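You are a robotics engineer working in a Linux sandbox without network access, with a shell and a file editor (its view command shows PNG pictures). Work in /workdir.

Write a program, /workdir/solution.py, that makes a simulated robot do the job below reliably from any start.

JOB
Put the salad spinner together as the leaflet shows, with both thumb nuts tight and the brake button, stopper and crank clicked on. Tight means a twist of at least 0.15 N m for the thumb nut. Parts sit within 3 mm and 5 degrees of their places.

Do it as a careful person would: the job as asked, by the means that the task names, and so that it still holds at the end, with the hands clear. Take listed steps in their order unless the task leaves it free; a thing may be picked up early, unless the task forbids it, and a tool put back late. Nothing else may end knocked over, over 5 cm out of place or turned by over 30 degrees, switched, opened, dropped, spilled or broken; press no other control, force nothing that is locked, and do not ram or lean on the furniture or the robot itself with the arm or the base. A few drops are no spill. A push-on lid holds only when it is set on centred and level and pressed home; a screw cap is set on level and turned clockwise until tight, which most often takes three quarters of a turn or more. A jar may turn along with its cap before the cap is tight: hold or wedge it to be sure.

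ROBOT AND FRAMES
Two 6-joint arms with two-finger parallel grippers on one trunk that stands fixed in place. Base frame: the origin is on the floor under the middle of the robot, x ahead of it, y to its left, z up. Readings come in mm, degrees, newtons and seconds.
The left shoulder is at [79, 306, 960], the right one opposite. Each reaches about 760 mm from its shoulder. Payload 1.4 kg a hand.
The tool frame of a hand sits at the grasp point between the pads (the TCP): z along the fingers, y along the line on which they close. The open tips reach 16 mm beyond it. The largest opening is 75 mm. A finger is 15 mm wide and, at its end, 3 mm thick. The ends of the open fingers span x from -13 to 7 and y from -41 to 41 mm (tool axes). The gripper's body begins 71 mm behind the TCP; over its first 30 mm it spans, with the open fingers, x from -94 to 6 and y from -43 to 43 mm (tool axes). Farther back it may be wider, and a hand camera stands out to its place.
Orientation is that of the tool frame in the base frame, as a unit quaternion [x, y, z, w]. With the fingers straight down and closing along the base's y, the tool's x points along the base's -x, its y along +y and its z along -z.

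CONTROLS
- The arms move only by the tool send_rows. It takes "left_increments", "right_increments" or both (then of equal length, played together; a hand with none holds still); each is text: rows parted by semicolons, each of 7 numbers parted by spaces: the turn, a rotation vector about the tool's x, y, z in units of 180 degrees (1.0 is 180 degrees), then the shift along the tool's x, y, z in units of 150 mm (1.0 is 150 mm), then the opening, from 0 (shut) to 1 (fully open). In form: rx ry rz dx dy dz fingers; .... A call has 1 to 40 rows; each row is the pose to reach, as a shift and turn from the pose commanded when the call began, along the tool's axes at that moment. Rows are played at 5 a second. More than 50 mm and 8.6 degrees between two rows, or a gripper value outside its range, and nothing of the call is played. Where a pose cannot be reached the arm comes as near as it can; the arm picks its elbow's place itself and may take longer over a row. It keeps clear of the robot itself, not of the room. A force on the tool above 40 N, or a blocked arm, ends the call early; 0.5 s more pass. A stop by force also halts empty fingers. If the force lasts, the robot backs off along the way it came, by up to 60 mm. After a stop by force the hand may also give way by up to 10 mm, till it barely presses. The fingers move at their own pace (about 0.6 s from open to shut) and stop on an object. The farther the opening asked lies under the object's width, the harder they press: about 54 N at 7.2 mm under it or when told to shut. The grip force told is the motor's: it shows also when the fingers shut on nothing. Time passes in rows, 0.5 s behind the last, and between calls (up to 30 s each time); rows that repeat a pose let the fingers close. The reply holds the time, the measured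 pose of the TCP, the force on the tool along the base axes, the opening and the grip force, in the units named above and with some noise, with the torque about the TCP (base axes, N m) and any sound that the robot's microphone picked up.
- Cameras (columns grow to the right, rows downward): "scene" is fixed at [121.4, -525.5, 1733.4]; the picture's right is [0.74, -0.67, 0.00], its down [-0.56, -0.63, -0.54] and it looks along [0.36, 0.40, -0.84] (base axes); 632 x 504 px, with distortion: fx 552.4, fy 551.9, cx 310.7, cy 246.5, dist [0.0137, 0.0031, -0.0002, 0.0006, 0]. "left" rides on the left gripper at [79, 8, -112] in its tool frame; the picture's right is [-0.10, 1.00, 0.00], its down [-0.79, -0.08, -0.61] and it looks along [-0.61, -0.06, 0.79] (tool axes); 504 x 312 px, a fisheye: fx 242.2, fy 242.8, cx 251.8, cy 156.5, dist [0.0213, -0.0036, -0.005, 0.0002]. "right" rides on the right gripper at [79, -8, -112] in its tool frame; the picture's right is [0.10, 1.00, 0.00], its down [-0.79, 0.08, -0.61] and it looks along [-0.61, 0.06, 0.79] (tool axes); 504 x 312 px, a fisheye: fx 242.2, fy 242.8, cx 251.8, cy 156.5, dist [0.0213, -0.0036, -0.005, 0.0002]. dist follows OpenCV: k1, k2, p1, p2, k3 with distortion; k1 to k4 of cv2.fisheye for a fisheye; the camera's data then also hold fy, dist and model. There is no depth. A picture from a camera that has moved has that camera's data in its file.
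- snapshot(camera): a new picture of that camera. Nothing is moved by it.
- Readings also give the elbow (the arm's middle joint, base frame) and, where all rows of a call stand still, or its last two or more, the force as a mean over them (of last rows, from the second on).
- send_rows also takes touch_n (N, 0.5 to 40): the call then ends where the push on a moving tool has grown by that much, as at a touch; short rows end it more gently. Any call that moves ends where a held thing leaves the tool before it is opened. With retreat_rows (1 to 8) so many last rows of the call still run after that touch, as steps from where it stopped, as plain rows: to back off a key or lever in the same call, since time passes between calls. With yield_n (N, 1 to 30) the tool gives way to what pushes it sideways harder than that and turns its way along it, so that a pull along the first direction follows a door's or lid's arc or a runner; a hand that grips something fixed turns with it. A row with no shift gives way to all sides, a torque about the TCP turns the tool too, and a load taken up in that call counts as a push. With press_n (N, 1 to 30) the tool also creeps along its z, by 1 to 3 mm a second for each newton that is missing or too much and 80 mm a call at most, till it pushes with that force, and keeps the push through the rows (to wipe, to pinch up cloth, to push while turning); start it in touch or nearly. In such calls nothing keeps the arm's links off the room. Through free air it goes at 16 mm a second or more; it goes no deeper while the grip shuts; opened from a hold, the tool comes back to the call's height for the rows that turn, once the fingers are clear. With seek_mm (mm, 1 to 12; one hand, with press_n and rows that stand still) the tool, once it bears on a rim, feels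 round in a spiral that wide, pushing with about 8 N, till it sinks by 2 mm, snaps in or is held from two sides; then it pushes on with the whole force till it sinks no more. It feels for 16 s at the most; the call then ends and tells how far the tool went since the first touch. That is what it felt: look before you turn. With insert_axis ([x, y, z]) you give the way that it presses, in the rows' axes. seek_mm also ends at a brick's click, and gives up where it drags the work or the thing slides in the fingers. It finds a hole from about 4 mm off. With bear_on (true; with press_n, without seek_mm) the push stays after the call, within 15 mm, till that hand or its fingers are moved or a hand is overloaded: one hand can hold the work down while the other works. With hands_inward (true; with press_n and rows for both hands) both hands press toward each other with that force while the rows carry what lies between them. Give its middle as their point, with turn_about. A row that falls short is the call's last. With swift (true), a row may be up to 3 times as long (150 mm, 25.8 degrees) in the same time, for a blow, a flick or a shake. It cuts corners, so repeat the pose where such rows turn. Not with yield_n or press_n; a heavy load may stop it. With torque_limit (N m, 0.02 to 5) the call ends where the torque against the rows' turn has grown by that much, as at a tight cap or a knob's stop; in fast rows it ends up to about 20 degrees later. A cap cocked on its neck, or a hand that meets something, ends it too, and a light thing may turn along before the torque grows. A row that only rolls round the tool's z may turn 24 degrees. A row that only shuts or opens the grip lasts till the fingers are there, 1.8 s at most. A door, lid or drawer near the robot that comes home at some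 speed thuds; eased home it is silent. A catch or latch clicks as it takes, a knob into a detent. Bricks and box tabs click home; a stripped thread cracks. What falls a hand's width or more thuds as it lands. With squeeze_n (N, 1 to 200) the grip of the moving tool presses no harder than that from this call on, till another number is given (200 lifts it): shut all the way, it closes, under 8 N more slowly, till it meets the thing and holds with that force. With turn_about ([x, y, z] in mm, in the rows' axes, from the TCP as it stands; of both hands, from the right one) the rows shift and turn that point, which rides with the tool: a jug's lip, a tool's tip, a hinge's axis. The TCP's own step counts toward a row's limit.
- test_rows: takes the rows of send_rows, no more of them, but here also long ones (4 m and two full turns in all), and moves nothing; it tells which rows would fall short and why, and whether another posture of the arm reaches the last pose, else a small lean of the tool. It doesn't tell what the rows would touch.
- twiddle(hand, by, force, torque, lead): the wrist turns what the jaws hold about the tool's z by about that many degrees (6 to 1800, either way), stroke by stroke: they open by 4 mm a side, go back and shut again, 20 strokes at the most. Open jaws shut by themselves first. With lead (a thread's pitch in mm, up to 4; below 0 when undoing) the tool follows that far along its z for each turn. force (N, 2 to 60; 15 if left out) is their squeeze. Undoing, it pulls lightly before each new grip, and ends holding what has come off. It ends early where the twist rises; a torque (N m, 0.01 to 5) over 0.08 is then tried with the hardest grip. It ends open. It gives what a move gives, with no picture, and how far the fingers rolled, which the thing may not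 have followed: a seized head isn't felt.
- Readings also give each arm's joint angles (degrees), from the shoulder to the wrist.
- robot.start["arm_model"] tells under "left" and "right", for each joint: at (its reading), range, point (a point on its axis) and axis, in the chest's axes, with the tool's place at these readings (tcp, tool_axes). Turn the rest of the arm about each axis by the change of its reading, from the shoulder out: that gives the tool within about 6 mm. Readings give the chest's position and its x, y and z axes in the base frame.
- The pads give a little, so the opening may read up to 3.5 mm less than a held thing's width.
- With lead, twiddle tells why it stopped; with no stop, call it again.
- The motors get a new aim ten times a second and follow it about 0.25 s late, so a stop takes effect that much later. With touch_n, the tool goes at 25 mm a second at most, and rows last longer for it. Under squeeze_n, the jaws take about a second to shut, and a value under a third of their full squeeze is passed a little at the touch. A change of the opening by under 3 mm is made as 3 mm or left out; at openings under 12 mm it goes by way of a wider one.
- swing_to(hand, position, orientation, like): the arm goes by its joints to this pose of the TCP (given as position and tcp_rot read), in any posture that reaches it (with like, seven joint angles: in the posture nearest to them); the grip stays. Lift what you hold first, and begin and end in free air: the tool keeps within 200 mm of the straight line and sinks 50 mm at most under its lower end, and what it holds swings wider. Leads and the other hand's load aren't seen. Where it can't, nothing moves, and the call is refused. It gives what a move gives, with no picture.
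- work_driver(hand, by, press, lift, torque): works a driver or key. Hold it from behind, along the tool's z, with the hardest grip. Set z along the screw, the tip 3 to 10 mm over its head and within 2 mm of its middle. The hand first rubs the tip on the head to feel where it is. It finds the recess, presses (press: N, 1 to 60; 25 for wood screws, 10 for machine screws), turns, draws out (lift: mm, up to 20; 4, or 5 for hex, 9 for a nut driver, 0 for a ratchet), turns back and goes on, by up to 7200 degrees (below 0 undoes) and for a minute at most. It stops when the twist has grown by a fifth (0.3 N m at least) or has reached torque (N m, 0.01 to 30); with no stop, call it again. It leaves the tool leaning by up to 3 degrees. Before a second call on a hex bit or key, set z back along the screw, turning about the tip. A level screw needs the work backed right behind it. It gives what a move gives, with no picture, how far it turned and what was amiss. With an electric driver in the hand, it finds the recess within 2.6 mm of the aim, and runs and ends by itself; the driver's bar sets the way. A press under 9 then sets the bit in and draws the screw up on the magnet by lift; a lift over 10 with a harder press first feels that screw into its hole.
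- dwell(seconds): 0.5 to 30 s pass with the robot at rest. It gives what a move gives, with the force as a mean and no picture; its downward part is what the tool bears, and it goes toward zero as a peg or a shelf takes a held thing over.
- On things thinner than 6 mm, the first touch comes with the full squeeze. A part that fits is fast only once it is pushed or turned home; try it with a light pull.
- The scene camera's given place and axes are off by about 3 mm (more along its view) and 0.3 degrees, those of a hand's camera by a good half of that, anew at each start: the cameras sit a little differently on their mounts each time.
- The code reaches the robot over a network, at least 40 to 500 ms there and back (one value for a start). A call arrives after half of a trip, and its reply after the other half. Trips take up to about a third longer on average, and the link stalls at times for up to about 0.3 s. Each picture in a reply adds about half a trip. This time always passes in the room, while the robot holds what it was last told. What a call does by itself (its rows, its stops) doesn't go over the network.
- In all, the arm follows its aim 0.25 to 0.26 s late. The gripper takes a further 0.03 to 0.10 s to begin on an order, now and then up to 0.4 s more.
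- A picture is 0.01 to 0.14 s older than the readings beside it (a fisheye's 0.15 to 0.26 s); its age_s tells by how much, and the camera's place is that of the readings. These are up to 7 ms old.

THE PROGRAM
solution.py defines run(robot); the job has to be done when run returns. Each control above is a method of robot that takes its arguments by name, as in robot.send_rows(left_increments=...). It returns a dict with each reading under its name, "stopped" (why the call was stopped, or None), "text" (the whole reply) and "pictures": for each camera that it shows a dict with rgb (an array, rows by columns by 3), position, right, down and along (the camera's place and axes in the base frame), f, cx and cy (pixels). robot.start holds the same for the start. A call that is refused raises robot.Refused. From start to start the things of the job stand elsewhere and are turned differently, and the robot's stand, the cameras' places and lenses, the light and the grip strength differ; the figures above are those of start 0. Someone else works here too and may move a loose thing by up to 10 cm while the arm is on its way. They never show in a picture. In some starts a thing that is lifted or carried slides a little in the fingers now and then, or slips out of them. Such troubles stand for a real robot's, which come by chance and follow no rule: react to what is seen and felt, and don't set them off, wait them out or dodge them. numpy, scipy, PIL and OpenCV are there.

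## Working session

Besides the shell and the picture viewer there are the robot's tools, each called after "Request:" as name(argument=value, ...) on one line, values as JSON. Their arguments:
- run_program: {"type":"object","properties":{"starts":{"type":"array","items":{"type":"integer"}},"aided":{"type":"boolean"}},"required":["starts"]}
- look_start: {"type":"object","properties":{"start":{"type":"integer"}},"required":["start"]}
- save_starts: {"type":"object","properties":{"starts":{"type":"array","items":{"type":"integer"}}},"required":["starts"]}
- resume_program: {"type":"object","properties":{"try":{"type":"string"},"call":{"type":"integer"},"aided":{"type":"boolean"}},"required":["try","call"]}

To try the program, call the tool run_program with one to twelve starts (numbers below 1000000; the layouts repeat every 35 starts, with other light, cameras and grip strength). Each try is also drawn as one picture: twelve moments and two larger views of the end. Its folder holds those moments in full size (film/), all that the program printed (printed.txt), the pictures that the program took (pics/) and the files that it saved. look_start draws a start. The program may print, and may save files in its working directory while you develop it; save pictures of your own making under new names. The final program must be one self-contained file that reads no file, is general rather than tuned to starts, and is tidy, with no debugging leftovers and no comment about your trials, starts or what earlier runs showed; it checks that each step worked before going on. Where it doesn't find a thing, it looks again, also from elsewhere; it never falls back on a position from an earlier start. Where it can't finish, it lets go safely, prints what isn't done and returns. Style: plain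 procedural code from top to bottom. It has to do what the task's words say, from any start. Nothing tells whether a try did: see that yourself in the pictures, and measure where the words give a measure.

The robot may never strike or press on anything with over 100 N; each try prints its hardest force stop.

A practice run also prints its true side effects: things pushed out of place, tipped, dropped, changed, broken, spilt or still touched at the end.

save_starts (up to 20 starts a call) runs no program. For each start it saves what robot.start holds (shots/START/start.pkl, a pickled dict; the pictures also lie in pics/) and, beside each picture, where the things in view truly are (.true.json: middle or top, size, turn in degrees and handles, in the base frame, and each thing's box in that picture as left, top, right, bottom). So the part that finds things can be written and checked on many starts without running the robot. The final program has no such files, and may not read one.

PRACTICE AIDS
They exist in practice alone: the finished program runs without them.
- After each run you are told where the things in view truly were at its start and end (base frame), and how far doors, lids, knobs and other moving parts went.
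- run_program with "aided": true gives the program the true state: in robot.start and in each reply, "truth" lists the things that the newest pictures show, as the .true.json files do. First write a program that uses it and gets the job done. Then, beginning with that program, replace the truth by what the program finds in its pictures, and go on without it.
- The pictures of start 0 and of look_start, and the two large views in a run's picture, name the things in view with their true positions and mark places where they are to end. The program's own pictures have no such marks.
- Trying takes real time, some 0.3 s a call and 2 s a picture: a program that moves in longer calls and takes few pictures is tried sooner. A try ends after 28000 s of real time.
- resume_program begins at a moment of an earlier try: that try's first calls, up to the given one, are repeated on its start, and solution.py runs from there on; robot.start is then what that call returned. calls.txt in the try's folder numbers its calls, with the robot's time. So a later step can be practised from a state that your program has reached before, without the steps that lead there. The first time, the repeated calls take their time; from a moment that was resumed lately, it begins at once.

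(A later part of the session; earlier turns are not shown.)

```bash
cd /workdir/dev; cat p.py m.py
```

```text
# ---------------------------------------------------------------- the parts

TABLE, TRAY, PEG = 740.0, 744.0, 750.0
WELL, PORT, DRIVE, IDLER, STUDS = (-54.0, 0.0), (36.0, -56.1), (54.0, 0.0), (22.0, 0.0), ((-12.0, 46.0), (-12.0, -46.0))


def mark(radius, height, x=0.0, y=0.0):
    return solid("mark", circle(radius, x, y), height - 1, height, edges="m")


def underside(outline, height):
    """A mark that shows from below."""
    return moved(solid("mark", outline, -height - 1, -height, edges="m"), pose(axes=rot("x", 180)))


def part(solids, colour, seed, area, radius, levels=(TRAY, TABLE), marker=None, bulk=None, falls=None):
    """A model, sought as a patch of colour of about that area around seed. Marker shows how it is turned.

    It takes up that radius around seed, and its origin lies at one of the levels: on a tray, or on the table.
    Falls lists the tilts that it may rest at after a fall, each with the tilts to let it go at so that it rights itself.
    """
    bulk = [piece for piece in solids if piece["edges"] != "m"] if bulk is None else bulk
    return {"solids": solids, "colour": colour, "seed": np.array(seed, float), "area": area, "radius": radius,
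            "levels": levels, "marker": marker, "bulk": bulk, "falls": {0: ()} | (falls or {})}


FORK = [solid("green", rounded_box(-16.7, 16.7, -98.3, -85.5), 80.8, 90, edges="sk"),
        solid("green", rounded_box(9.4, 16.5, -98.5, -89.2), 90, 101, rounded_box(13, 16.6, -98.5, -89.2), "sk"),
        solid("green", rounded_box(-16.5, -9.4, -98.5, -89.2), 90, 101, rounded_box(-16.6, -13, -98.5, -89.2), "sk")]
BASKET_WALL = solid("white", circle(58.4), 0, 67, circle(72.4), "s")
PARTS = {
    "bowl": part([solid("green", circle(10.65), 5.8, 10, edges="s"), solid("green", circle(4), 10, 18, edges="s"),
                  mark(56.1, 1.1), mark(64.1, 1.9), mark(85.6, 90.7)] + FORK,
                 "green", (0, 0, 10), 360, 80, (TABLE, TABLE), ("green", [(x, -92, 88) for x in (-13, -5, 5, 13)]),
                 [solid("hand", circle(70), 0, 91, circle(87), "")] + FORK),
    "basket": part([BASKET_WALL], "white", (0, 0, 36), 11000, 65,
                   bulk=[BASKET_WALL, solid("white", circle(11), 60, 95, edges="")]),
    "lid": part([solid("green", circle(87.6), -0.3, 0, edges="s"),
                 solid("white", rounded_box(-9.9, 9.9, -100.1, -83.2), -3.2, 1.1, edges="s"),
                 solid("green", circle(10.8, *WELL), 0, 17.1, edges="o"), mark(6.85, 17.1, *WELL),
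                 solid("green", circle(11.35, *PORT), 0, 7.4, edges="o"), mark(8.3, 7.4, *PORT), mark(5, 0)]
                + [solid("grey", circle(2.7, *stud), 0, 15.2, edges="s") for stud in STUDS]
                + [solid("grey", circle(1.9, *pin), 0, 9.9, edges="s") for pin in (DRIVE, IDLER)],
                "green lime", (0, 0, 0), 17000, 95, (TRAY + 10.4, TABLE + 10.4),
                ("white", [(x, y, 1) for x in (-5, 0, 5) for y in (-96, -90)])),
    "drive gear": part([solid("white", circle(22.2), 0.3, 10, edges="to"), solid("white", circle(4.1), 10, 31.7, edges="s"),
                        underside(circle(21), 0), underside(circle(2.3), 0)],
                       "white", (0, 0, 8), 1500, 23, (PEG, TABLE), falls={134: (50,)}),
    "idler gear": part([solid("blue", circle(10.05), 0.1, 9.9), mark(2.88, 9.9), underside(circle(2.88), 0.1)],
                       "blue", (0, 0, 5), 340, 12, (PEG, TABLE), falls={90: (25,)}),
    "pinion": part([solid("yellow", circle(12.0), 0.3, 10), mark(4.1, 10), underside(circle(4.1), 0.3)],
                   "yellow", (0, 0, 5), 470, 13, (PEG, TABLE), falls={90: (25,)}),
    "cover": part([solid("lime", rounded_box(-25.8, 79.8, -27.8, 27.8, 5.8, 17.4), 1, 17.5, edges="s"),
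                   solid("lime", rounded_box(-21.9, -2.1, -56, 56), 1, 4.8, edges="s"), mark(4.87, 17.5, *DRIVE),
                   underside(rounded_box(-23.6, 77.6, -25.6, 25.6, 3.6, 15.2), 0)]
                  + [mark(3.3, 4.8, *stud) for stud in STUDS] + [underside(circle(3.3, *stud), 0) for stud in STUDS],
                  "lime", (22, 0, 11), 6300, 45, falls={90: (40,), 180: (66, 89)},
                  marker=("lime", [(72, 0, 17), (66, 20, 17), (66, -20, 17), (-6, 50, 5), (-18, 50, 5), (-6, -50, 5), (-18, -50, 5)])),
    "first nut": part([solid("black", circle(12.25), 17.8, 27.9, edges="s"), solid("black", circle(7.15), 1.3, 17.8, edges="s"),
                       underside(circle(2.8), 0)], "black", (0, 0, 19), 600, 20, falls={73: (4,), 90: (9,), 180: (98,)}),
    "spring": part([solid("wire", circle(6.5), 0, 26, edges="s")], "wire", (0, 0, 13), 300, 7, falls={90: (10,)}),
    "button": part([solid("red", circle(14.05), 0.8, 21.2), underside(circle(11.3), 0.3)], "red", (0, 0, 11), 850, 15, falls={90: (12,), 180: (102,)}),
    "stopper": part([solid("orange", circle(10.6), 8, 19.9, edges="s"), solid("orange", circle(7.4), 1.9, 8, circle(7.7), "s"),
                     underside(circle(7.2), 0)], "orange", (0, 0, 14), 440, 12, falls={90: (12,), 180: (102,)}),
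    "crank": part([solid("grey", circle(26.2), 1.2, 12), solid("lime", circle(5.8, 18, 0), 12.7, 34.6, circle(7.1, 18, 0), "s")],
                  "white", (0, 0, 8), 1800, 27, marker=("lime", [(18, 0, 18), (18, 0, 25), (18, 0, 32)]), falls={149: (62,)}),
}
PARTS["lid"]["bulk"][0] = solid("green", circle(87.6), -11, -4, edges="")
PARTS["second nut"] = PARTS["first nut"]
# With the basket in it, the clear bowl is known by the basket's wall.
FILLED_BOWL = {"solids": [solid("white", circle(58.4), 10, 77, circle(72.4), "s"), mark(85.6, 90.7)] + FORK, "colour": "white",
               "seed": np.array([0.0, 0.0, 46.0]), "area": 11000, "bulk": PARTS["bowl"]["bulk"] + [solid("white", circle(11), 70, 105, edges="")]}
LARGE = ("bowl", "basket", "lid", "cover")

# Where each thing at rest was last seen, by name; the names of those that are put together; and maps of the table.
THINGS, ASSEMBLY, GROUND = {}, ["bowl"], {}
# The solids of the parts that are fast on the lid, in its axes: they help to see how it lies.
JOINED = {}
CHANCE = np.random.default_rng(0)
GRID = np.stack(np.meshgrid(np.arange(150, 850, 5.0), np.arange(-700, 700, 5.0), TABLE + 2, indexing="ij"), -1)[:, :, 0]


def ground_at(kind, point):
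    cell = np.clip(np.round((point[:2] - GRID[0, 0, :2]) / 5).astype(int), 0, np.array(GRID.shape[:2]) - 1)
    return GROUND[kind][cell[0], cell[1]]


def ground_height(point):
    return TRAY if ground_at("tray", point) else TABLE


def distance_map(point):
    return np.linalg.norm((GRID - point)[..., :2], axis=2)


def on_lid(point):
    return "lid" in ASSEMBLY and math.dist(point[:2], THINGS["lid"][:2, 3]) < 85 and point[2] > THINGS["lid"][2, 3] - 1


def upright(T, height=None):
    return pose(T[:3, 3] if height is None else np.r_[T[:2, 3], height], rot("z", bearing(T[:3, 0])))


def tilt_of(T):
    return math.degrees(math.acos(np.clip(T[2, 2], -1, 1)))


def fallen(T):
    return tilt_of(T) > 40


def middle_of(name, T):
    return apply(T, PARTS[name]["seed"])


def foot_of(name, T):
    return min(apply(T, piece["corners"])[:, 2].min() for piece in PARTS[name]["bulk"])


def resting(name, point, tilt, turn):
    """The pose of a part whose middle is over a point of the ground, with its x raised by tilt and then turned so far."""
    T = pose(axes=rot("z", turn) @ rot("y", -tilt)) @ pose(-PARTS[name]["seed"])
    return shifted(T, point - UP * foot_of(name, T))


def note_place(name, T):
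    """Records where a thing is. What is put together with it goes along."""
    if name in ASSEMBLY or tilt_of(T) < 4:
        T = upright(T)
        if name in THINGS and not PARTS[name]["marker"] and not fallen(THINGS[name]):
            T = pose(T[:3, 3], THINGS[name][:3, :3])
    if name == "bowl" and name in THINGS and abs(difference(T, THINGS[name])[5]) < 4:
        T = upright(pose(T[:3, 3], (T + THINGS[name])[:3, :3]))
    if name in ASSEMBLY and name in THINGS:
        change = T @ inverse(THINGS[name])
        THINGS.update({other: change @ THINGS[other] for other in ASSEMBLY})
    THINGS[name] = T


# ---------------------------------------------------------------- moving the arms

FRICTION = np.array([0.35, 1.45, 1.0, 0.7, 0.6, 0.6])
STIFFNESS = np.radians([80.0, 80.0, 80.0, 10.0, 10.0, 10.0])
SHAKE, WRIST = FRICTION * [1, 1, 1, -1, 1, -1], np.array([0, 0, 0, 1, 1, 1])
CRUISE = TABLE + 185.0
HAND_CORNERS = [(x, side * y, z) for side in (-1, 1) for x, y, z in ((10, 62, -71), (-94, 62, -71), (110, 35, -88), (110, 35, -130))]

# An arm's errors: six joint offsets, the shift and turn of its camera, the shoulder's give, and the shift of its
# TCP in a middle posture, where the offsets act by these levers.
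ERROR_SPREAD = np.r_[1.0, 1.0, 1.2, [2.7] * 3, [1.6] * 3, [0.2] * 3, 0.05, [2.5] * 3]
LEVERS = jacobian("left", solve_joints("left", pose([400, 300, 850], DOWN)))[:3]
ARMS = {}


class Trouble(Exception):
    """A step went otherwise than planned."""


def new_arm(reply, hand):
    return {"errors": np.zeros(16), "calibrated": False, "sag": np.array([0, 0.17, 0.17, 0, 0, 0]), "reply": reply,
            "command": joints_of(reply, hand), "stopped": False, "opening": 1.0, "heard": "", "held": None}


def joint_errors(errors, q):
    load = 8.4 * np.sin(np.radians(q[..., 1:2])) + 3.5 * np.sin(np.radians(q[..., 1:2] + q[..., 2:3] + 76)) - 6.0
    return errors[:6] + (0.06 + errors[12]) * load * np.eye(6)[1]


def true_tool(hand, q, errors=None):
    errors = ARMS[hand]["errors"] if errors is None else errors
    return shifted(forward(hand, q + joint_errors(errors, q)), errors[13:] - LEVERS @ errors[:6])


def readings_at(hand, T):
    """The joint readings that truly put the TCP at a pose, or at each of an array of poses; NaN near a joint's limit."""
    errors = ARMS[hand]["errors"]
    q = solve_joints(hand, shifted(T, LEVERS @ errors[:6] - errors[13:]))
    q = q - joint_errors(errors, q)
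    return np.where(np.all((q > JOINT_LOW + 2) & (q < JOINT_HIGH - 2) & (q[..., 2:3] > -66), -1, keepdims=True), q, np.nan)


def joints_for(hand, T):
    """The joint readings for a pose of the TCP, or None if it is out of reach or near the robot's own body."""
    q = readings_at(hand, T)
    if np.isnan(q[0]) or (T[0, 3] < 240 and T[2, 3] < 880):
        return None
    corners = apply(forward(hand, q), HAND_CORNERS)
    if np.any((corners[:, 0] < 172) & (corners[:, 2] < 860)) or np.hypot(*(corners - ARM_BASE[hand])[:, :2].T).min() < 85:
        return None
    return q


def read_joints(hand):
    """The joint readings, refined by the finer reading of the TCP's position."""
    reply = ARMS[hand]["reply"]
    q = joints_of(reply, hand)
    levers = jacobian(hand, q)[:3]
    return q + levers.T @ np.linalg.solve(levers @ levers.T + 10 * np.eye(3), reply[hand + "_position"] - forward(hand, q)[:3, 3])


def aim(hand):
    return true_tool(hand, ARMS[hand]["command"])


def rows_text(steps, opening):
    return "; ".join(" ".join("%.7f" % v for v in (*turn_vector(D[:3, :3]) / 180, *D[:3, 3] / 150, opening)) for D in steps)


def play(robot, hand, rows):
    """Runs the arm through rows of joint angles."""
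    arm = ARMS[hand]
    fine = [arm["command"]]
    for q in rows:
        step = difference(forward(hand, q), forward(hand, fine[-1]))
        count = int(max(np.linalg.norm(step[:3]) / 49, np.linalg.norm(step[3:]) / 8.4)) + 1
        fine += list(np.linspace(fine[-1], q, count + 1)[1:])
    for first in range(1, len(fine), 40):
        origin, batch = inverse(forward(hand, arm["command"])), fine[first:first + 40]
        text = rows_text([origin @ forward(hand, q) for q in batch], arm["opening"])
        arm["reply"] = robot.send_rows(**{hand + "_increments": text})
        arm["command"] = batch[-1]
        arm["heard"] += str(arm["reply"].get("heard") or "")
        robot.note(cmd=arm["command"], hand=hand)  #D
        if arm["reply"]["stopped"] or "out of reach" in arm["reply"]["text"]:
            arm["command"], arm["stopped"] = read_joints(hand), True
            raise Trouble("the %s arm was stopped: %s" % (hand, arm["reply"]["stopped"] or "out of reach"))


def swing(robot, hand, q):
    """Goes to joint angles from any commanded pose."""
    T = forward(hand, q)
    ARMS[hand]["reply"] = reply = robot.swing_to(hand=hand, position=T[:3, 3].tolist(),
                                                 orientation=Rotation.from_matrix(T[:3, :3]).as_quat().tolist())
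    ARMS[hand]["command"], ARMS[hand]["stopped"] = q, bool(reply["stopped"])
    if reply["stopped"]:
        ARMS[hand]["command"] = read_joints(hand)
        raise Trouble("the %s arm was stopped: %s" % (hand, reply["stopped"]))


def straight(hand, A, B):
    """Joint angles along the straight way from one pose of the TCP to another."""
    step = difference(B, A)
    count = int(max(np.linalg.norm(step[:3]) / 15, np.linalg.norm(step[3:]) / 5)) + 1
    way = [joints_for(hand, nudged(A, step * (k + 1) / count)) for k in range(count)]
    if way[-1] is None:
        raise Trouble("the %s arm can't reach its aim" % hand)
    return [q for q in way if q is not None]


def paced(hand, way, pace=32.0):
    """Rows along a way of joint angles that starts at the commanded ones, easing in and out."""
    way = np.array([ARMS[hand]["command"]] + list(way))
    steps = [difference(forward(hand, b), forward(hand, a)) for a, b in zip(way, way[1:])]
    marks = np.cumsum([0] + [1e-6 + max(np.linalg.norm(s[:3]), 5 * np.linalg.norm(s[3:])) / pace for s in steps])
    count = int(marks[-1]) + 3
    speed = np.minimum(np.minimum(np.arange(1, count + 1), np.arange(count, 0, -1)), 3)
    return [np.array([np.interp(s, marks, angles) for angles in way.T]) for s in np.cumsum(speed) / speed.sum() * marks[-1]]


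def raised(hand, T, height):
    """T brought up to a height; drawn toward the arm's base and tilted outward as far as the reach there asks for."""
    T = shifted(T, UP * max(0.0, height - T[2, 3]))
    inward, sideways, _ = rot("z", bearing(ARM_BASE[hand] - T[:3, 3])).T
    return next((P for P in (nudged(T, k * np.r_[5 * inward, 1.2 * sideways]) for k in range(30)) if joints_for(hand, P) is not None), T)


def way_up(hand, T, height):
    """Joint angles from T up to a height, as straight and as far as the arm's reach allows."""
    levels = np.linspace(T[2, 3], height, int((height - T[2, 3]) / 12) + 2)[1:] if height > T[2, 3] else []
    return [q for q in (joints_for(hand, raised(hand, T, level)) for level in levels) if q is not None]


def way_over(hand, T, height):
    """Up to a height, across, and down to T."""
    rise = [ARMS[hand]["command"]] + way_up(hand, aim(hand), height)
    fall = way_up(hand, T, height)[::-1] + straight(hand, T, T)
    least = min(true_tool(hand, q)[2, 3] for q in (rise[-1], fall[0])) - 15
    across = [([q] + way_up(hand, true_tool(hand, q), least))[-1] for q in np.linspace(rise[-1], fall[0], 9)[1:]]
    return rise[1:] + across + fall[1:]


def leading(hand, rows):
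    """The rows with each joint led by its friction, so that the arm doesn't trail them."""
    steps = np.diff([ARMS[hand]["command"]] + rows, axis=0)
    lead, led = np.zeros(6), []
    for q, step in zip(rows, steps):
        lead = np.clip(lead + 4 * step, -0.85 * FRICTION, 0.85 * FRICTION)
        led.append(q + lead)
    return led + led[-1:] + rows[-1:]


def settling(q, joints=1, size=1.6, count=12):
    """Rows that shake the joints ever less about q, so that friction leaves them close to it."""
    sizes = np.linspace(size, 0.7, count) * (-1) ** np.arange(count)
    return [q + SHAKE * joints * sizes[0] / 2] + [q + SHAKE * joints * size for size in np.repeat(sizes, 2)[1:]] + [q]


def travel(robot, hand, T, height=CRUISE):
    play(robot, hand, leading(hand, paced(hand, way_over(hand, T, height))))


def move(robot, hand, T, pace=20.0):
    play(robot, hand, leading(hand, paced(hand, straight(hand, aim(hand), T), pace)))


def arrive(robot, hand, goal, tolerance=1.3):
    """Settles the arm on joint angles that it is near to."""
    arm = ARMS[hand]
    for attempt in range(6):
        play(robot, hand, settling(goal - arm["sag"], size=1.5, count=10))
        miss = read_joints(hand) - goal
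        arm["sag"] = arm["sag"] + miss * [0.3, 0.6, 0.6, 0.3, 0.3, 0.3]
        print('    arrive',(jacobian(hand, goal)[:3] @ miss).round(1))  #D
        if np.linalg.norm(jacobian(hand, goal)[:3] @ miss * [1, 1, 0.7]) < tolerance * max(1, attempt):
            break


def finger_gap(hand):
    return ARMS[hand]["reply"][hand + "_finger_gap"]


def set_fingers(robot, hand, width, rows=4):
    ARMS[hand]["opening"] = min(1.0, width / 75.0)
    play(robot, hand, [ARMS[hand]["command"]] * rows)


def lift(robot, hand, height, pace=10.0):
    way = way_up(hand, aim(hand), aim(hand)[2, 3] + height)
    if way:
        play(robot, hand, leading(hand, paced(hand, way, pace)))


def rest_pose(hand):
    return pose([270.0, ARM_BASE[hand][1] * 1.25, TABLE + 250], DOWN)
```

```bash
cd /workdir/dev; cat v.py g.py
```

```text
# ---------------------------------------------------------------- looking

def camera_mount(side):
    u, _, vt = np.linalg.svd([[side * 0.0975, -0.7868, -0.6094], [0.9952, side * 0.077, side * 0.06], [0, -0.6123, 0.7906]])
    return pose([79.0, -7.9 * side, -112.3], u @ vt)


MOUNT = {"left": camera_mount(-1), "right": camera_mount(1)}


def true_mount(hand, errors=None):
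    return nudged(np.eye(4), (ARMS[hand]["errors"] if errors is None else errors)[6:12]) @ MOUNT[hand]


def pose_view(view):
    """Sets the view's camera and the gripper in front of it by what is known of the arm's errors."""
    hand = view["side"]
    view["tool"] = true_tool(hand, view["joints"])
    view["camera"] = view["tool"] @ true_mount(hand)
    tool = inverse(true_mount(hand))
    view["hand"] = [(FINGERS[s], tool @ pose([0, s * view["gap"] / 2, 0])) for s in (-1, 1)] + [(PALM, tool)]
    return view


def look(robot, hand):
    picture = robot.snapshot(camera=hand)["pictures"][hand]
    joints = solve_joints(hand, camera_pose(picture) @ inverse(MOUNT[hand]))
    return pose_view({"picture": picture, "image": balanced(picture["rgb"]), "side": hand, "gap": finger_gap(hand),
                      "joints": read_joints(hand) if np.isnan(joints).any() else joints})


def pixel_lines(view):
    """For each pixel: its sight line in the base's axes, and whether the gripper leaves it free."""
    if "free" not in view:
        height, width = view["image"].shape[:2]
        view["lines"] = sight_lines(view["picture"], np.stack(np.meshgrid(np.arange(width), np.arange(height)), -1))
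        coarse = view["lines"][1::3, 1::3]
        hidden = (first_hits(view["hand"], coarse.reshape(-1, 3))[2] >= 0).reshape(coarse.shape[:2])
        hidden = cv2.resize(ndimage.binary_dilation(hidden).astype(np.uint8), (width, height), interpolation=cv2.INTER_NEAREST)
        view["free"] = (hidden == 0) & (view["lines"][..., 2] > 0.5)
    return view["lines"] @ view["camera"][:3, :3].T, view["free"]


def colour_map(view, colour):
    if colour not in view:
        smooth = cv2.GaussianBlur(view["image"], (0, 0), 0.8)
        values = grey_specks(view["image"]) if colour == "wire" else np.max([likeness(name, smooth) for name in colour.split()], 0)
        view[colour] = values.astype(np.float32)
    return view[colour]


def map_at(view, values, points):
    """A map of the picture, read at points of the room; zero outside the picture."""
    pixels = project(view["picture"], apply(inverse(view["camera"]), points))
    return ndimage.map_coordinates(values, [pixels[..., 1], pixels[..., 0]], order=1)


def patches(view, colour, height):
    """Patches of a colour: where each would lie at that height, and its area as the camera faces it."""
    lines, free = pixel_lines(view)
    mask = (colour_map(view, colour) > 0.5) & free & (lines[..., 2] < -0.3)
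    labels, count = ndimage.label(mask)
    reach = (height - view["camera"][2, 3]) / lines[mask][:, 2]
    points, areas = view["camera"][:3, 3] + reach[:, None] * lines[mask], (reach / view["picture"]["f"]) ** 2
    total = np.bincount(labels[mask], areas, count + 1)[1:]
    middles = np.column_stack([np.bincount(labels[mask], areas * points[:, k], count + 1)[1:] for k in range(3)])
    return list(zip(middles / np.maximum(total, 1e-9)[:, None], total))


def hiding(view, name, guess):
    """The other things that may hide the named one at guess, with their poses in the camera's axes."""
    eye, held = inverse(view["camera"]), ARMS[view["side"]]["held"]
    inside = name in THINGS and "bowl" in THINGS and apart(THINGS[name], THINGS["bowl"]) < 80
    along = eye @ guess @ inverse(THINGS[name]) if name in ASSEMBLY and name in THINGS else eye
    others = [(FORK if other == "bowl" and inside else PARTS[other]["bulk"], (along if other in ASSEMBLY else eye) @ T)
              for other, T in THINGS.items() if other != name and not (name == "lid" and other in JOINED)]
    return others + ([(PARTS[held["name"]]["bulk"], eye @ view["tool"] @ held["place"])] if held else [])


def leeway(view, name, guess, shift):
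    """How far a fit may take a thing from its guess."""
    turn = 8 if PARTS[name]["marker"] or 40 < tilt_of(guess) < 170 else 0.01
    if not ARMS[view["side"]]["calibrated"]:
        return [25, 25, 20, 5, 5, 1.5 * turn]
    return [shift, shift] + ([4.0, 1.0, 1.0] if name in LARGE else [0.01] * 3) + [turn]


def sighting(view, name, guess, shift, reaches):
    """Fits one thing near a guess: its pose, the covariance of that, and how well the picture bears it out."""
    eye = inverse(view["camera"])
    solids = sum(JOINED.values() if name == "lid" else [], PARTS[name]["solids"])
    spread = leeway(view, name, guess, shift)
    x, covariance, quality, key = fit(view, solids, lambda x: eye @ nudged(guess, x), spread, reaches, hiding(view, name, guess))
    if len(key) >= 12 and key.mean() < 0.35:
        quality = 0.0
    if name == "bowl" and key.sum() < 8:
        x[5] = 0.0
    return {"pose": nudged(guess, x), "covariance": covariance, "quality": quality, "key": key, "view": view, "name": name}


def turned_guesses(view, name, point):
    """The likeliest poses of a thing whose patch of colour lies at point."""
    model = PARTS[name]
    if not model["marker"]:
        return [pose(point - model["seed"])]
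    colour, spots = model["marker"]
    slack = np.linspace(-16, 16, 9) * (name in LARGE) * (0.5 if name == "bowl" and ARMS[view["side"]]["calibrated"] else 1)
    shifts = np.array([(x, y, 0) for x in slack for y in slack])
    turns = np.arange(0, 360, 4)
    points = np.array([(spots - model["seed"]) @ rot("z", turn).T for turn in turns])[:, None] + shifts[None, :, None] + point
    scores = map_at(view, colour_map(view, colour), points).mean(2)
    beside = round(600 / np.linalg.norm(spots - model["seed"], axis=1).mean())
    scores -= 0.4 * (np.roll(scores, beside, 0) + np.roll(scores, -beside, 0))
    scores *= 1 - np.linalg.norm(shifts, axis=1) / 80
    best = scores.max(1)
    peaks = np.flatnonzero((best == ndimage.maximum_filter1d(best, 11, mode="wrap")) & (best > max(0.3, 0.6 * best.max())))
    return [pose(point + shifts[scores[k].argmax()], rot("z", turns[k])) @ pose(-model["seed"])
            for k in sorted(peaks, key=lambda k: -best[k])[:3]]


def at_height(view, point, height):
    """Where the sight line through a point meets a height."""
    line = point - view["camera"][:3, 3]
    return point + line * (height - point[2]) / line[2]


def fallen_guesses(view, name, point):
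    """The poses that a fall may have left a part in, if its patch of colour lies on the sight line through point."""
    guesses = []
    for tilt in PARTS[name]["falls"]:
        rise = middle_of(name, resting(name, np.zeros(3), tilt, 0))[2]
        under = at_height(view, point, THINGS["lid"][2, 3] + rise) - UP * rise if "lid" in ASSEMBLY else point
        if not on_lid(under):
            under = at_height(view, point, ground_height(point) + rise) - UP * rise
        turns = range(0, 360, 20)
        if tilt % 180 == 0 and not PARTS[name]["marker"]:
            turns = [bearing(point - view["camera"][:3, 3]) + CHANCE.uniform(-40, 40)]
        guesses += [resting(name, under, tilt, turn) for turn in turns]
    return guesses


def stands_free(name, point):
    """Whether a thing could stand at point: on the table, a tray or the fitted lid, and not where another thing is."""
    others = [other for other in THINGS if other != name and not (name in ASSEMBLY and other in ASSEMBLY)
              and not (on_lid(point) and other in ASSEMBLY and other in LARGE)]
    return (170 < point[0] < 800 and (not GROUND or name in LARGE or ground_at("known", point))
            and all(math.dist(point[:2], middle_of(other, THINGS[other])[:2]) > PARTS[other]["radius"] for other in others))


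def search_picture(view, name):
    """All sightings of a thing that a picture offers, the best first."""
    model, eye, found = PARTS[name], view["camera"][:3, 3], []
    levels = np.array([THINGS[name][2, 3]] * 2 if name in ASSEMBLY[1:] else model["levels"]) + model["seed"][2]
    loose = "front" in GROUND and name not in ASSEMBLY and len(model["falls"]) > 1

    def plausible(middle):
        size = area / model["area"] * (math.dist(middle, eye) / math.dist(point, eye)) ** 2
        return 0.35 < size < 2.0 and math.dist(middle, eye) < (560 if name in LARGE else 420) and stands_free(name, middle)

    for point, area in patches(view, model["colour"], levels[0]):
        if area > 0.3 * model["area"]:
            middle = at_height(view, point, levels[1]) if GROUND and not ground_at("tray", point) else point
            guesses = turned_guesses(view, name, middle) if plausible(middle) else []
            if loose:
                guesses += [guess for guess in fallen_guesses(view, name, point) if plausible(middle_of(name, guess))]
            for guess in guesses:
                seen = sighting(view, name, guess, 12, (20, 14, 9, 5, 3, 2, 2) if name in LARGE else (6, 4, 3, 2, 2))
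                if seen["quality"] > 0.6 and (name != "bowl" or seen["key"].sum() >= max(12, 0.5 * len(seen["key"]))):
                    found.append(seen)
    return sorted(found, key=lambda seen: -seen["quality"])


def marker_shows(seen):
    if not PARTS[seen["name"]]["marker"] or seen["name"] in ASSEMBLY:
        return True
    colour, spots = PARTS[seen["name"]]["marker"]
    return map_at(seen["view"], colour_map(seen["view"], colour), apply(seen["pose"], spots)).mean() > 0.3


def sight(view, name):
    """A sighting of a thing: where it was, else anywhere in the picture. None where it doesn't show."""
    found = []
    if name in THINGS:
        reaches = (10, 6, 3, 2, 2) if ARMS[view["side"]]["calibrated"] else (20, 14, 9, 5, 3, 2, 2)
        found.append(sighting(view, name, THINGS[name], 6, reaches))
        least = 0.65 if name in LARGE and apart(found[0]["pose"], THINGS[name]) > 5 else 0.5
        if found[0]["quality"] > least and marker_shows(found[0]):
            return found[0]
    found += search_picture(view, name)
    return max((seen for seen in found if seen["quality"] > 0.6), key=lambda seen: seen["quality"], default=None)


# ---------------------------------------------------------------- finding the arms' errors

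def placed(seen, errors=None):
    """Where a sighting puts its thing, given the arm's errors."""
    hand = seen["view"]["side"]
    return true_tool(hand, seen["view"]["joints"], errors) @ true_mount(hand, errors) @ seen["in camera"]


def spells_of_rest(sightings, jump):
    """Groups the sightings of each thing by its spells of rest: it has rested between two that one hand made at the same place."""
    groups = []
    for name in sorted({seen["name"] for seen in sightings}):
        row, starts, latest = [seen for seen in sightings if seen["name"] == name], [], {}
        for k, seen in enumerate(row):
            before, latest[seen["view"]["side"]] = latest.get(seen["view"]["side"]), k
            if before is None or apart(placed(seen), placed(row[before])) > jump:
                starts.append(k)
            else:
                starts = [start for start in starts if start <= before]
        groups += [row[start:end] for start, end in zip(starts, starts[1:] + [len(row)])]
    return groups


def calibrate(sightings):
    """Finds the errors of both arms from sightings of large things that stand level at known heights."""
    for jump, scale in ((math.inf, 8.0), (40.0, 5.0), (14.0, 3.0), (10.0, 3.0)):
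        groups = spells_of_rest(sightings, jump)
        errors = np.r_[ARMS["left"]["errors"], ARMS["right"]["errors"], np.zeros(3 * len(groups))]
        firmness = np.r_[ERROR_SPREAD, ERROR_SPREAD, np.full(3 * len(groups), 100.0)] ** -2
        information, gradient = np.diag(firmness), firmness * errors
        for k, group in enumerate(groups):
            name, poses = group[0]["name"], [placed(seen) for seen in group]
            THINGS[name] = upright(pose(np.median([T[:3, 3] for T in poses], 0), np.median([T[:3, :3] for T in poses], 0)),
                                   PARTS[name]["levels"][0])
            for seen, T in zip(group, poses):
                hand, kept = seen["view"]["side"], 6 if PARTS[name]["marker"] else 5
                noise = seen["covariance"] + np.diag([0.7, 0.7, 0.7, 0.15, 0.15, 0.15]) ** 2
                whiten = np.linalg.inv(np.linalg.cholesky(noise[:kept, :kept]))
                slopes, first = np.zeros((6, len(errors))), 0 if hand == "left" else 16
                slopes[:, first:first + 16] = np.column_stack(
                    [difference(placed(seen, ARMS[hand]["errors"] + 0.01 * unit), T) / 0.01 for unit in np.eye(16)])
                slopes[[0, 1, 5], 32 + 3 * k + np.arange(3)] = -1
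                error, slopes = whiten @ difference(T, THINGS[name])[:kept], whiten @ slopes[:kept]
                seen["misfit"] = np.linalg.norm(error)
                trust = 1 / (1 + (seen["misfit"] / scale) ** 2)
                information, gradient = information + trust * slopes.T @ slopes, gradient + trust * slopes.T @ error
        errors = errors - np.linalg.solve(information, gradient)
        ARMS["left"]["errors"], ARMS["right"]["errors"] = errors[:16], errors[16:32]


# ---------------------------------------------------------------- choosing poses

def surface_points(corners, spacing):
    """Points along all lines between the corners of a convex piece that lie on its surface."""
    corners = np.array(corners, float)
    pairs = {tuple(sorted((face[k], face[k - 1]))) for face in ConvexHull(corners).simplices for k in range(3)}
    return np.vstack([np.linspace(corners[a], corners[b], int(np.linalg.norm(corners[a] - corners[b]) / spacing) + 2) for a, b in pairs])


FINGER_POINTS = np.vstack([
    surface_points([(7, 0, 16), (7, 3, 16), (-4, 0, 16), (-4, 3, 16), (9, 0, -4), (9, 7, -4), (-24, 0, -4), (-24, 5, -4)], 5),
    surface_points([(9, 0, -4), (9, 7, -4), (-24, 0, -4), (10, 24, -53), (10, 24, -70), (-94, 0, -70), (-94, 12, -70)], 12)])
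BODY_POINTS = np.vstack([surface_points([(x, y, z) for x in (-94, 10) for y in (-46, 46) for z in (-71, -130)], 15),
                         surface_points([(x, y, z) for x in (10, 105) for y in (-30, 30) for z in (-92, -135)], 15),
                         surface_points([(x, y, z) for x in (-84, -4) for y in (-40, 40) for z in (-130, -260)], 25)])


def clearance(T, width, ignored=()):
    """How far the hand at T, opened so wide, stays from all known things; its upper parts count as 8 mm nearer."""
    finger = FINGER_POINTS + (0, width / 2, 0)
    points = np.vstack([finger, finger * (1, -1, 1), BODY_POINTS])
    margins = np.clip(-points[:, 2] / 6, 0, 8)
    points = apply(T, points)
    least = min(30.0, (points[:, 2] - margins)[margins > 0].min() - TRAY)
    for name, place in THINGS.items():
        if name not in ignored:
            local = apply(inverse(place), points)
            for piece in PARTS[name]["bulk"]:
                near = np.all((local > piece["corners"].min(0) - 38) & (local < piece["corners"].max(0) + 38), 1)
                if near.any():
                    least = min(least, ((local[near] @ piece["normals"].T - piece["offsets"]).max(1) - margins[near]).min())
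    return least


def strain(hand, T):
    """For a pose or an array of poses: a cost that grows as the arm nears its limits, and is infinite beyond them."""
    q = readings_at(hand, T)
    room = np.minimum(q - JOINT_LOW, JOINT_HIGH - q)
    cost = (np.maximum(0, -35 - q[..., 2]) / 10) ** 2 + np.sum((np.maximum(0, 20 - room) / 8) ** 2, -1)
    cost = cost + (np.maximum(0, 265 - T[..., 0, 3]) / 5) ** 2 * (T[..., 2, 3] < 880)
    cost = np.where((T[..., 2, :3] @ np.transpose(HAND_CORNERS)).min(-1) + T[..., 2, 3] < TABLE, math.inf, cost)
    return np.nan_to_num(cost + (q[..., 4] / 40) ** 2 + (q[..., 5] / 90) ** 2, nan=math.inf, posinf=math.inf)


def in_plain_view(eye, point, ignored):
    line = (point - eye) / np.linalg.norm(point - eye)
    scene = [(PARTS[name]["bulk"], shifted(T, -eye)) for name, T in THINGS.items() if name not in ignored]
    return first_hits(scene, line[None])[0][0] > np.linalg.norm(point - eye) - 25


def viewpoint(hand, point, turn=0.0, tilt=10.0, distance=220.0, ignored=()):
    """A pose of the hand that shows point above the fingers: turned so far from the arm's own way, if it can be."""
    ahead, poses, costs = bearing(point - ARM_BASE[hand]), [], []
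    for more_turn in (0, -15, 15, -30, 30, -50, 50, -75, 75):
        for lean in range(-10, 45, 10):
            axes = hand_axes(ahead + turn + more_turn, lean)
            for rise in (15, 21, 27):
                for farther in (0, 30, 60, 100, 150):
                    poses.append(pose(point - axes @ (rot("y", -rise) @ UP * (distance + farther) + MOUNT[hand][:3, 3]), axes))
                    costs.append((more_turn / 15) ** 2 + ((lean - tilt) / 12) ** 2 + ((rise - 19) / 6) ** 2 + (farther / 35) ** 2)
    for k in np.argsort(costs + strain(hand, np.array(poses)) / 2):
        T = poses[k]
        if T[0, 3] > 190 and T[2, 3] > TABLE + 55 and joints_for(hand, T) is not None:
            if clearance(T, 75) > 18 and in_plain_view((T @ MOUNT[hand])[:3, 3], point, ignored):
                return T
    raise Trouble("the %s hand finds no place to look from" % hand)


def other_hand(hand):
    return "left" if hand == "right" else "right"


def park(robot, hand):
    if np.linalg.norm((aim(hand) - rest_pose(hand))[:3, 3]) > 40:
        travel(robot, hand, rest_pose(hand))


def go(robot, hand, T):
    """Travels to T by the lowest way that is clear, with the other hand out of the way."""
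    park(robot, other_hand(hand))
    height = CRUISE + (50 if T[2, 2] > -0.6 else 0)
    if ARMS[hand]["held"] is None and apart(aim(hand), T) < 150:
        width, least = 75 * ARMS[hand]["opening"], min(aim(hand)[2, 3], T[2, 3])
        needed = min(15.0, clearance(aim(hand), width) - 1, clearance(T, width) - 1)
        height = next((level for level in np.arange(least, CRUISE, 35.0)
                       if all(clearance(true_tool(hand, q), width) > needed for q in way_over(hand, T, level))), CRUISE)
    travel(robot, hand, T, height)
```

```bash
cd /workdir/dev; cat j1.py; cat dbg.py; cat r1.py
```

```text
# ---------------------------------------------------------------- the survey

SIDE = {"left": ("cover", "basket", "drive gear", "idler gear", "pinion"),
        "right": ("lid", "crank", "button", "stopper", "first nut", "second nut", "spring")}


def outlooks(hand, scatter=0.0):
    """Poses high over the table that between them show all of it on this hand's side; scatter varies them."""
    poses = []
    for inward, radius, height, tilt in ((0, 310, 260, 5), (38, 380, 250, 10), (33, 520, 230, 30), (0, 450, 230, 20),
                                         (0, 230, 220, -10), (50, 290, 210, -10), (-28, 350, 230, 10)):
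        heading = (CHANCE.uniform(-scatter, scatter) - inward) * np.sign(ARM_BASE[hand][1])
        point = np.r_[ARM_BASE[hand][:2], TABLE + height] + radius * rot("z", heading)[:, 0]
        poses.append(raised(hand, pose(point, hand_axes(heading, tilt)), 0))
    return poses


def note_large_things(view, sightings):
    """Adds what a picture shows of the large things to the sightings, and calibrates the arms by them."""
    for name in ["bowl"] + [name for name in SIDE[view["side"]] if name in LARGE]:
        seen = sight(view, name)
        if seen and np.sqrt(np.diag(seen["covariance"])[:5]).max() < 3 and (name != "basket" or seen["quality"] > 0.8):
            seen["in camera"] = inverse(view["camera"]) @ seen["pose"]
            sightings.append(seen)
        elif seen and name not in THINGS:
            THINGS[name] = upright(seen["pose"], PARTS[name]["levels"][0])
    if sightings:
        calibrate(sightings)


def glimpses(views, name):
    """Where patches of a large thing's colour lie that could be a part of it, the nearest first."""
    points = []
    for view in views:
        for point, area in patches(view, PARTS[name]["colour"], TABLE + 40):
            if area > 0.3 * PARTS[name]["area"] and point[0] < 700 and abs(point[1] - ARM_BASE[view["side"]][1]) < 500:
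                points += [point] * (stands_free(name, point) and all(math.dist(point, other) > 50 for other in points))
    return sorted(points, key=np.linalg.norm)


def survey_side(robot, hand, sightings):
    """Finds the large things on one side and learns the arm's errors by looking at them from several ways."""
    views, main, side = [], SIDE[hand][0], np.sign(ARM_BASE[hand][1])

    def look_from(T, height):
        travel(robot, hand, raised(hand, T, height), height)
        views.append(look(robot, hand))
        note_large_things(views[-1], sightings)

    for T in outlooks(hand):
        if len(views) < 3 or main not in THINGS or ("bowl" not in THINGS and not glimpses(views, "bowl")):
            look_from(T, CRUISE)
    for name in (main, "bowl"):
        for point in glimpses(views, name)[:5]:
            for turn in (0, 40):
                if name not in THINGS:
                    look_from(viewpoint(hand, point, turn * side, 10, 300), CRUISE)
    for name, turn, tilt, distance in (("bowl", 0, 10, 300), ("bowl", 50, 0, 280), ("bowl", -40, 25, 260), (main, -55, 0, 250),
                                       (main, 0, 30, 200), (main, 55, 10, 220), (main, 0, -10, 260)):
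        if name in THINGS:
            point = middle_of(name, THINGS[name]) + UP * (30 if name == "bowl" else 0)
            look_from(viewpoint(hand, point, turn * side, tilt, distance, [name]), TABLE + 140)
    park(robot, hand)
    if sum(seen["view"]["side"] == hand for seen in sightings) < 4:
        raise Trouble("the %s hand saw too little of the %s and the bowl" % (hand, main))
    return views


def map_ground(views):
    """Tells bare table from the trays, and both from all else, by their tints."""
    tints = []
    for view in views:
        eye = view["camera"][:3, 3]
        distance = np.linalg.norm(GRID - eye, axis=2)
        shown = (map_at(view, pixel_lines(view)[1].astype(float), GRID) > 0.9) & (distance < 520)
        scene = [(PARTS[name]["bulk"], shifted(T, -eye)) for name, T in THINGS.items()]
        shown[shown] = first_hits(scene, ((GRID - eye) / distance[..., None])[shown])[2] < 0
        red, green, blue = cv2.split(np.log(cv2.GaussianBlur(view["image"], (0, 0), 1) + 8))
        tints.append(np.ma.masked_array([map_at(view, tint, GRID) for tint in (red + blue - 2 * green, red - blue)], [~shown] * 2))
    tints = np.ma.median(np.ma.array(tints), axis=0)
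    from_bowl = distance_map(THINGS["bowl"][:3, 3])
    purple, warm = (tints - np.ma.median(tints[:, from_bowl < 130], axis=1)[:, None, None]).filled(9.0)
    table = ndimage.median_filter((np.abs(purple) < 0.06) & (np.abs(warm) < 0.2) | (from_bowl < 90), 5)
    tray = ndimage.binary_opening((np.abs(purple - 0.14) < 0.08) & (np.abs(warm - 0.05) < 0.2), np.ones((3, 3)))
    for name in {"basket", "lid"} & set(THINGS):
        tray |= distance_map(THINGS[name][:3, 3]) < 0.9 * PARTS[name]["radius"]
    gap, nearest = ndimage.distance_transform_edt(~(ndimage.binary_opening(table, np.ones((3, 3))) | tray), 5.0, return_indices=True)
    GROUND.update(tray=tray[tuple(nearest)], known=ndimage.binary_fill_holes(gap < 18), room=ndimage.distance_transform_edt(table, 5.0))


def likely_places(views, name):
    """The poses at which the views show a thing, those with the most to bear them out first."""
    found = [seen for view in views for seen in search_picture(view, name)]
    support = [seen["quality"] + sum(other["quality"] - 0.5 for other in found if apart(other["pose"], seen["pose"]) < 12) for seen in found]
    places = []
    for k in np.argsort(support)[::-1]:
        if all(apart(found[k]["pose"], T) > 12 for T in places):
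            places.append(found[k]["pose"])
            if name=='spring': print('  candidate %.2f'%support[k],found[k]['pose'][:3,3].round(),error(name,found[k]['pose']))  #D
    return places


def follow_patch(view, name):
    """Takes a thing that doesn't show whole to be where a patch of its colour lies, if that is well off its old place."""
    model, old = PARTS[name], middle_of(name, THINGS[name])
    for point, area in patches(view, model["colour"], old[2]):
        if 0.3 < area / model["area"] < 2 and 40 < math.dist(point, old) < 150 and stands_free(name, point):
            return note_place(name, shifted(THINGS[name], point - old))
    return None


def look_at(robot, name, turn, tilt, distance, hand=None):
    point = apply(THINGS[name], (0, -20, 60) if name == "bowl" else PARTS[name]["seed"])
    hand = hand or ("left" if point[1] > 0 else "right")
    go(robot, hand, viewpoint(hand, point, turn, tilt, distance, ["bowl", "basket"] if name in ("bowl", "basket") else [name]))
    return look(robot, hand)


def close_look(robot, name, turn, tilt, distance, hand=None):
    """Looks at a thing from nearby and notes where it is. Returns how far that is from where it was, or None if it doesn't show."""
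    view = look_at(robot, name, turn, tilt, distance, hand)
    seen = sight(view, name)
    print('  look',name,view['side'],seen and ('q%.2f'%seen['quality'],difference(seen['pose'],THINGS[name]).round(1),error(name,seen['pose'])))  #D
    if seen is None:
        if name in ASSEMBLY and name in LARGE:
            follow_patch(view, name)
        return None
    shift = math.dist(middle_of(name, seen["pose"])[:2], middle_of(name, THINGS[name])[:2])
    note_place(name, seen["pose"])
    return shift


def confirm(robot, name, T):
    """Whether looks from two sides agree that the thing stands at T."""
    note_place(name, T)
    for turn, tilt, most in ((-25, 15, 15), (25, 15, 5)):
        shift = close_look(robot, name, turn, tilt, 260 if name in LARGE else 190)
        if shift is None or shift > most:
            del THINGS[name]
            return False
    return True


def seek(robot, name):
    """Looks all over the table for a thing."""
    last = THINGS.pop(name, None)
    for hand in sorted(ARMS, key=lambda hand: name not in SIDE[hand]):
        for T in outlooks(hand, 10.0):
            go(robot, hand, T)
            if any(confirm(robot, name, place) for place in likely_places([look(robot, hand)], name)[:3]):
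                if last is not None and not PARTS[name]["marker"]:
                    THINGS[name] = pose(THINGS[name][:3, 3], last[:3, :3])
                return
    raise Trouble("the %s wasn't found" % name)


def locate(robot, name, hand=None):
    """Makes sure where a thing is now."""
    if name not in THINGS:
        return seek(robot, name)
    for turn, tilt, distance in ((0, 10, 220), (40, 10, 280), (-40, 20, 260), (0, 5, 320), (20, 25, 220)):
        shift = close_look(robot, name, turn, tilt, distance + 20 * (name == "bowl"), hand)
        if shift is not None and shift < 10:
            return None
    if name in ASSEMBLY and len(ASSEMBLY) > 1:
        raise Trouble("the %s doesn't show" % name)
    return seek(robot, name)


def likeliest_pose(views, name):
    """Of the poses that a loose part may have near its noted place, the one that the views together bear out best."""
    middle = middle_of(name, THINGS[name])
    poses = [THINGS[name]] + [seen["pose"] for view in views for seen in search_picture(view, name)[:6]
                              if math.dist(middle_of(name, seen["pose"]), middle) < 20 + PARTS[name]["radius"] / 2]
    # Upside down a part shows more edges, which are harder to match in full.
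    scores = [np.mean([sighting(view, name, T, 2, (3, 2, 2))["quality"] for view in views]) + 0.06 * (tilt_of(T) > 170) for T in poses]
    print('  examine',name,' '.join('%.0f:%.2f'%(tilt_of(poses[k]),scores[k]) for k in np.argsort(scores)[::-1] if all(abs(tilt_of(poses[k])-tilt_of(poses[j]))>9 or scores[j]<=scores[k] for j in range(len(poses)))),error(name,poses[np.argmax(scores)]))  #D
    if max(scores) < 0.35:
        del THINGS[name]
        raise Trouble("the %s isn't where it seemed to be" % name)
    return poses[np.argmax(scores)]


def examine(robot, name):
    """Finds how a loose part lies, by looking at it from three sides."""
    locate(robot, name)
    note_place(name, likeliest_pose([look_at(robot, name, turn, 15, 250 if name in LARGE else 190) for turn in (-35, 35, 0)], name))


def survey(robot):
    """Calibrates both arms, maps the table and notes the parts on it."""
    THINGS.clear()
    GROUND.clear()
    for hand in ARMS:
        ARMS[hand].update(errors=np.zeros(16), calibrated=False, opening=1.0)
        swing(robot, hand, joints_for(hand, rest_pose(hand)))
    sightings = []
    views = survey_side(robot, "right", sightings) + survey_side(robot, "left", sightings)
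    if "bowl" not in THINGS:
        seek(robot, "bowl")
    # Both hands look at the bowl once more, in turn, which ties the two arms together.
    for hand in ("right", "left"):
        note_large_things(look_at(robot, "bowl", 0, 10, 300, hand), sightings)
        ARMS[hand]["calibrated"] = True
    print('spells',[(g[0]['name'],''.join(s['view']['side'][0] for s in g)) for g in spells_of_rest(sightings,10)])  #D
    map_ground([pose_view(view) for view in views])
    for hand, names in SIDE.items():
        for name in names:
            if name not in THINGS:
                places = likely_places([view for view in views if view["side"] == hand or name == "spring"], name)
                if name == "spring":
                    any(confirm(robot, name, place) for place in places[:5])
                elif places:
                    THINGS[name] = upright(places[0])


def find_parts(robot):
    """Seeks the parts that the survey didn't show."""
    for name in SIDE["left"] + SIDE["right"]:
        if name not in THINGS:
            seek(robot, name)
    GROUND["front"] = min(THINGS["bowl"][0, 3], sorted(T[0, 3] for T in THINGS.values())[1])
    pegs = [distance_map(THINGS[name][:3, 3]) for name in ("pinion", "idler gear", "drive gear")]
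    trays = ndimage.distance_transform_edt(GROUND["tray"] & GROUND["known"], 5.0) - 10
    GROUND["level"] = np.maximum(GROUND["room"], np.min([trays] + pegs, 0))
    # The parts with hexagons lie square to the cover on their tray.
    for name in ("basket", "pinion", "drive gear"):
        THINGS[name] = pose(THINGS[name][:3, 3], THINGS["cover"][:3, :3])
import pickle, time, copy, traceback, base64, zlib
np.set_printoptions(precision=2, suppress=True, linewidth=200, legacy='1.25')
class Rec:
    """development wrapper: logs every call"""
    def __init__(s,robot):
        s.r=robot; s.Refused=robot.Refused; s.start=robot.start; s.log=[dict(name='start',args={},reply=robot.start)]; s.truth={}; s.take(robot.start)
    def take(s,rep):
        if rep.get('pictures') and 'truth' in rep: TRUTH[0]=rep['truth']
        for t in rep.get('truth',[]):
            n=t['name']
            if n=='thumb nut':
                old=[k for k in ('nutA','nutB') if k in s.truth]
                d=[np.linalg.norm(np.array(s.truth[k]['centre'])-t['centre']) for k in old]
                n=old[int(np.argmin(d))] if old and (len(old)==2 or min(d)<30) else ('nutA','nutB')[len(old)]
            s.truth[n]=t
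    def __getattr__(s,n):
        f=getattr(s.r,n)
        def g(**k):
            rep=f(**k); s.log.append(dict(name=n,args=k,reply=rep))
            if n=='snapshot' and k['camera']=='scene': rep['pictures']={'x':0}
            elif n=='snapshot': s.log[-1]['pre']=copy.deepcopy(dict(THINGS=THINGS,ASSEMBLY=ASSEMBLY,held=ARMS[k['camera']]['held'],stack=[x.name for x in traceback.extract_stack()[-6:-2]]))
            s.take(rep); CALL[0]=len(s.log)-1+s.log[0].get('first',0)
            if rep.get('stopped') or rep.get('heard'): print('  !!',rep.get('stopped'),rep.get('heard'))
            return rep
        return g
    def note(s,**k): s.log[-1].setdefault('note',{}).update(k)
    def mark(s,tag):
        s.note(state=copy.deepcopy({k:globals()[k] for k in STATE_NAMES}),tag=tag,truth=copy.deepcopy(s.truth)); print('==',tag,'call',len(s.log)-1+s.log[0].get('first',0),'t',max((a['reply'] or {}).get('time',0) for a in ARMS.values()))
    def save(s):
        if not getattr(builtins,'REPLAY',False): pickle.dump(s.log,open('log.pkl','wb'))
STATE_NAMES=['ARMS','THINGS','GROUND','ASSEMBLY','DONE','CLICKED','TRIED','JOINED']; DONE={}; TRUTH=[[]]
DEBUG=[]
def robot_debug(view,name,quality):
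    if DEBUG: DEBUG[0](view,name,quality)
TRUE_NAMES={'bowl':'spinner bowl','basket':'spinner basket','lid':'spinner lid','pinion':'yellow pinion','idler gear':'blue idler gear','drive gear':'white drive gear','cover':'gear cover','spring':'brake spring','crank':'crank wheel','button':'brake button','stopper':'rinse stopper','left tray':'first spinner tray','right tray':'second spinner tray'}
CENTRES={'bowl':(0,-6.3,0),'lid':(0,-6.3,-11),'cover':(27,0,0)}
def versus(robot,names=None):
    out=[]
    for n,T in THINGS.items():
        if names and n not in names: continue
        c=apply(T,CENTRES.get(n,(0,0,0)))
        C=[robot.truth[k] for k in ([TRUE_NAMES[n]] if n in TRUE_NAMES else ['nutA','nutB']) if k in robot.truth]
        if not C: out.append(n+' ?'); continue
        t=min(C,key=lambda t:np.linalg.norm(np.array(t['centre'])-c))
        out.append('%s %s%s'%(n,(c-np.r_[t['centre'][:2],t['foot_top_z'][0]]).round(1),' y%.1f'%wrap(bearing(T[:3,0])-t.get('yaw',0)) if PARTS[n]['marker'] or 'tray' in n else ''))
    print('vs truth:','; '.join(out))
import builtins,sys
OUT=[]; CALL=[0]
def print(*a,**k):
    OUT.append('%4d '%CALL[0]+' '.join(str(x) for x in a).replace('array','').replace("'",''))
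    if getattr(builtins,'ECHO',False): builtins.print(*a)
def finish(robot):
    robot.save()
    if not getattr(builtins,'REPLAY',False): open('out.txt','w').write('\n'.join(OUT)+'\n')
    builtins.print(OUT[-1][-400:])

def resume(robot):
    robot=Rec(robot); S=pickle.loads(zlib.decompress(base64.b64decode(STATE)))
    for k in STATE_NAMES: globals()[k].clear(); (globals()[k].extend if k=='ASSEMBLY' else globals()[k].update)(S.get(k,{}))
    if 'basket' not in THINGS and 'cover' in THINGS: PARTS['bowl'].update(FILLED_BOWL)
    robot.log[0]['first']=S['FIRST']; robot.truth=S['TRUTH']; robot.take(robot.start)
    return robot
def tell(robot,*names):
    for n in names:
        t=robot.truth.get(TRUE_NAMES.get(n,n))
        if t: print('  true',n,t['centre'],'yaw',t.get('yaw'),'tilt',t.get('tilt'),t['foot_top_z'])

def true_of(name,near=None):
    C=[t for t in TRUTH[0] if t['name']==TRUE_NAMES.get(name,'thumb nut') and 'centre' in t]
    if not C: return None
    t=C[0] if near is None else min(C,key=lambda t:np.linalg.norm(np.array(t['centre'])-near))
    R=rot('z',t.get('yaw') or 0); c=np.array(CENTRES.get(name,(0,0,0)),float)
    return pose(np.r_[t['centre'][:2],t['centre'][2]-HALF[name]],R)@pose(-c),t
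HALF={'bowl':50.5,'basket':47.5,'lid':14,'pinion':5,'idler gear':5,'drive gear':16,'cover':9,'spring':13,'first nut':14,'second nut':14,'crank':17.5,'button':10.5,'stopper':10}
def error(name,T):
    r=true_of(name,T[:3,3])
    if r is None: return ''
    return 'E[%.1f %.1f %.1f y%.0f t%.0f]'%(*(T-r[0])[:3,3],wrap(bearing(T[:3,0])-bearing(r[0][:3,0])) if PARTS[name]['marker'] or name in('pinion','basket') else 0,r[1].get('tilt') or 0)
def relative(name):
    b=true_of(SEATS[name]['base']); r=b and true_of(name,apply(b[0],SEATS[name]['poses'][0][:3,3]))
    if not r: return ''
    D=inverse(b[0])@r[0]
    return 'R[%.1f %.1f %.1f y%.0f t%.0f]'%(*(D[:3,3]-SEATS[name]['poses'][0][:3,3]),bearing(D[:3,0]),r[1].get('tilt') or 0)
def run(robot):
    robot = resume(robot) if 'STATE' in globals() else Rec(robot)
    try:
        if 'STATE' not in globals(): ARMS.update({hand: new_arm(robot.start, hand) for hand in ARM_BASE})
        for k,(text,*step) in enumerate(job_steps()):
            if k<DONE.get('n',0): continue
            if not persist(robot,*step): persist(robot,clear_hands); raise Trouble(text)
            if k==1: versus(robot)
            DONE['n']=k+1; robot.mark(text.split('the ')[1]+'T'*text.startswith('tight'))
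            if text==globals().get('LAST'): break
        persist(robot,clear_hands)
        print('all done; troubles:',[l[:70] for l in OUT if 'trouble:' in l][:5])
    except Exception as e:
        print(traceback.format_exc()[-1500:]); print('FAILED',repr(e))
    finish(robot)
```

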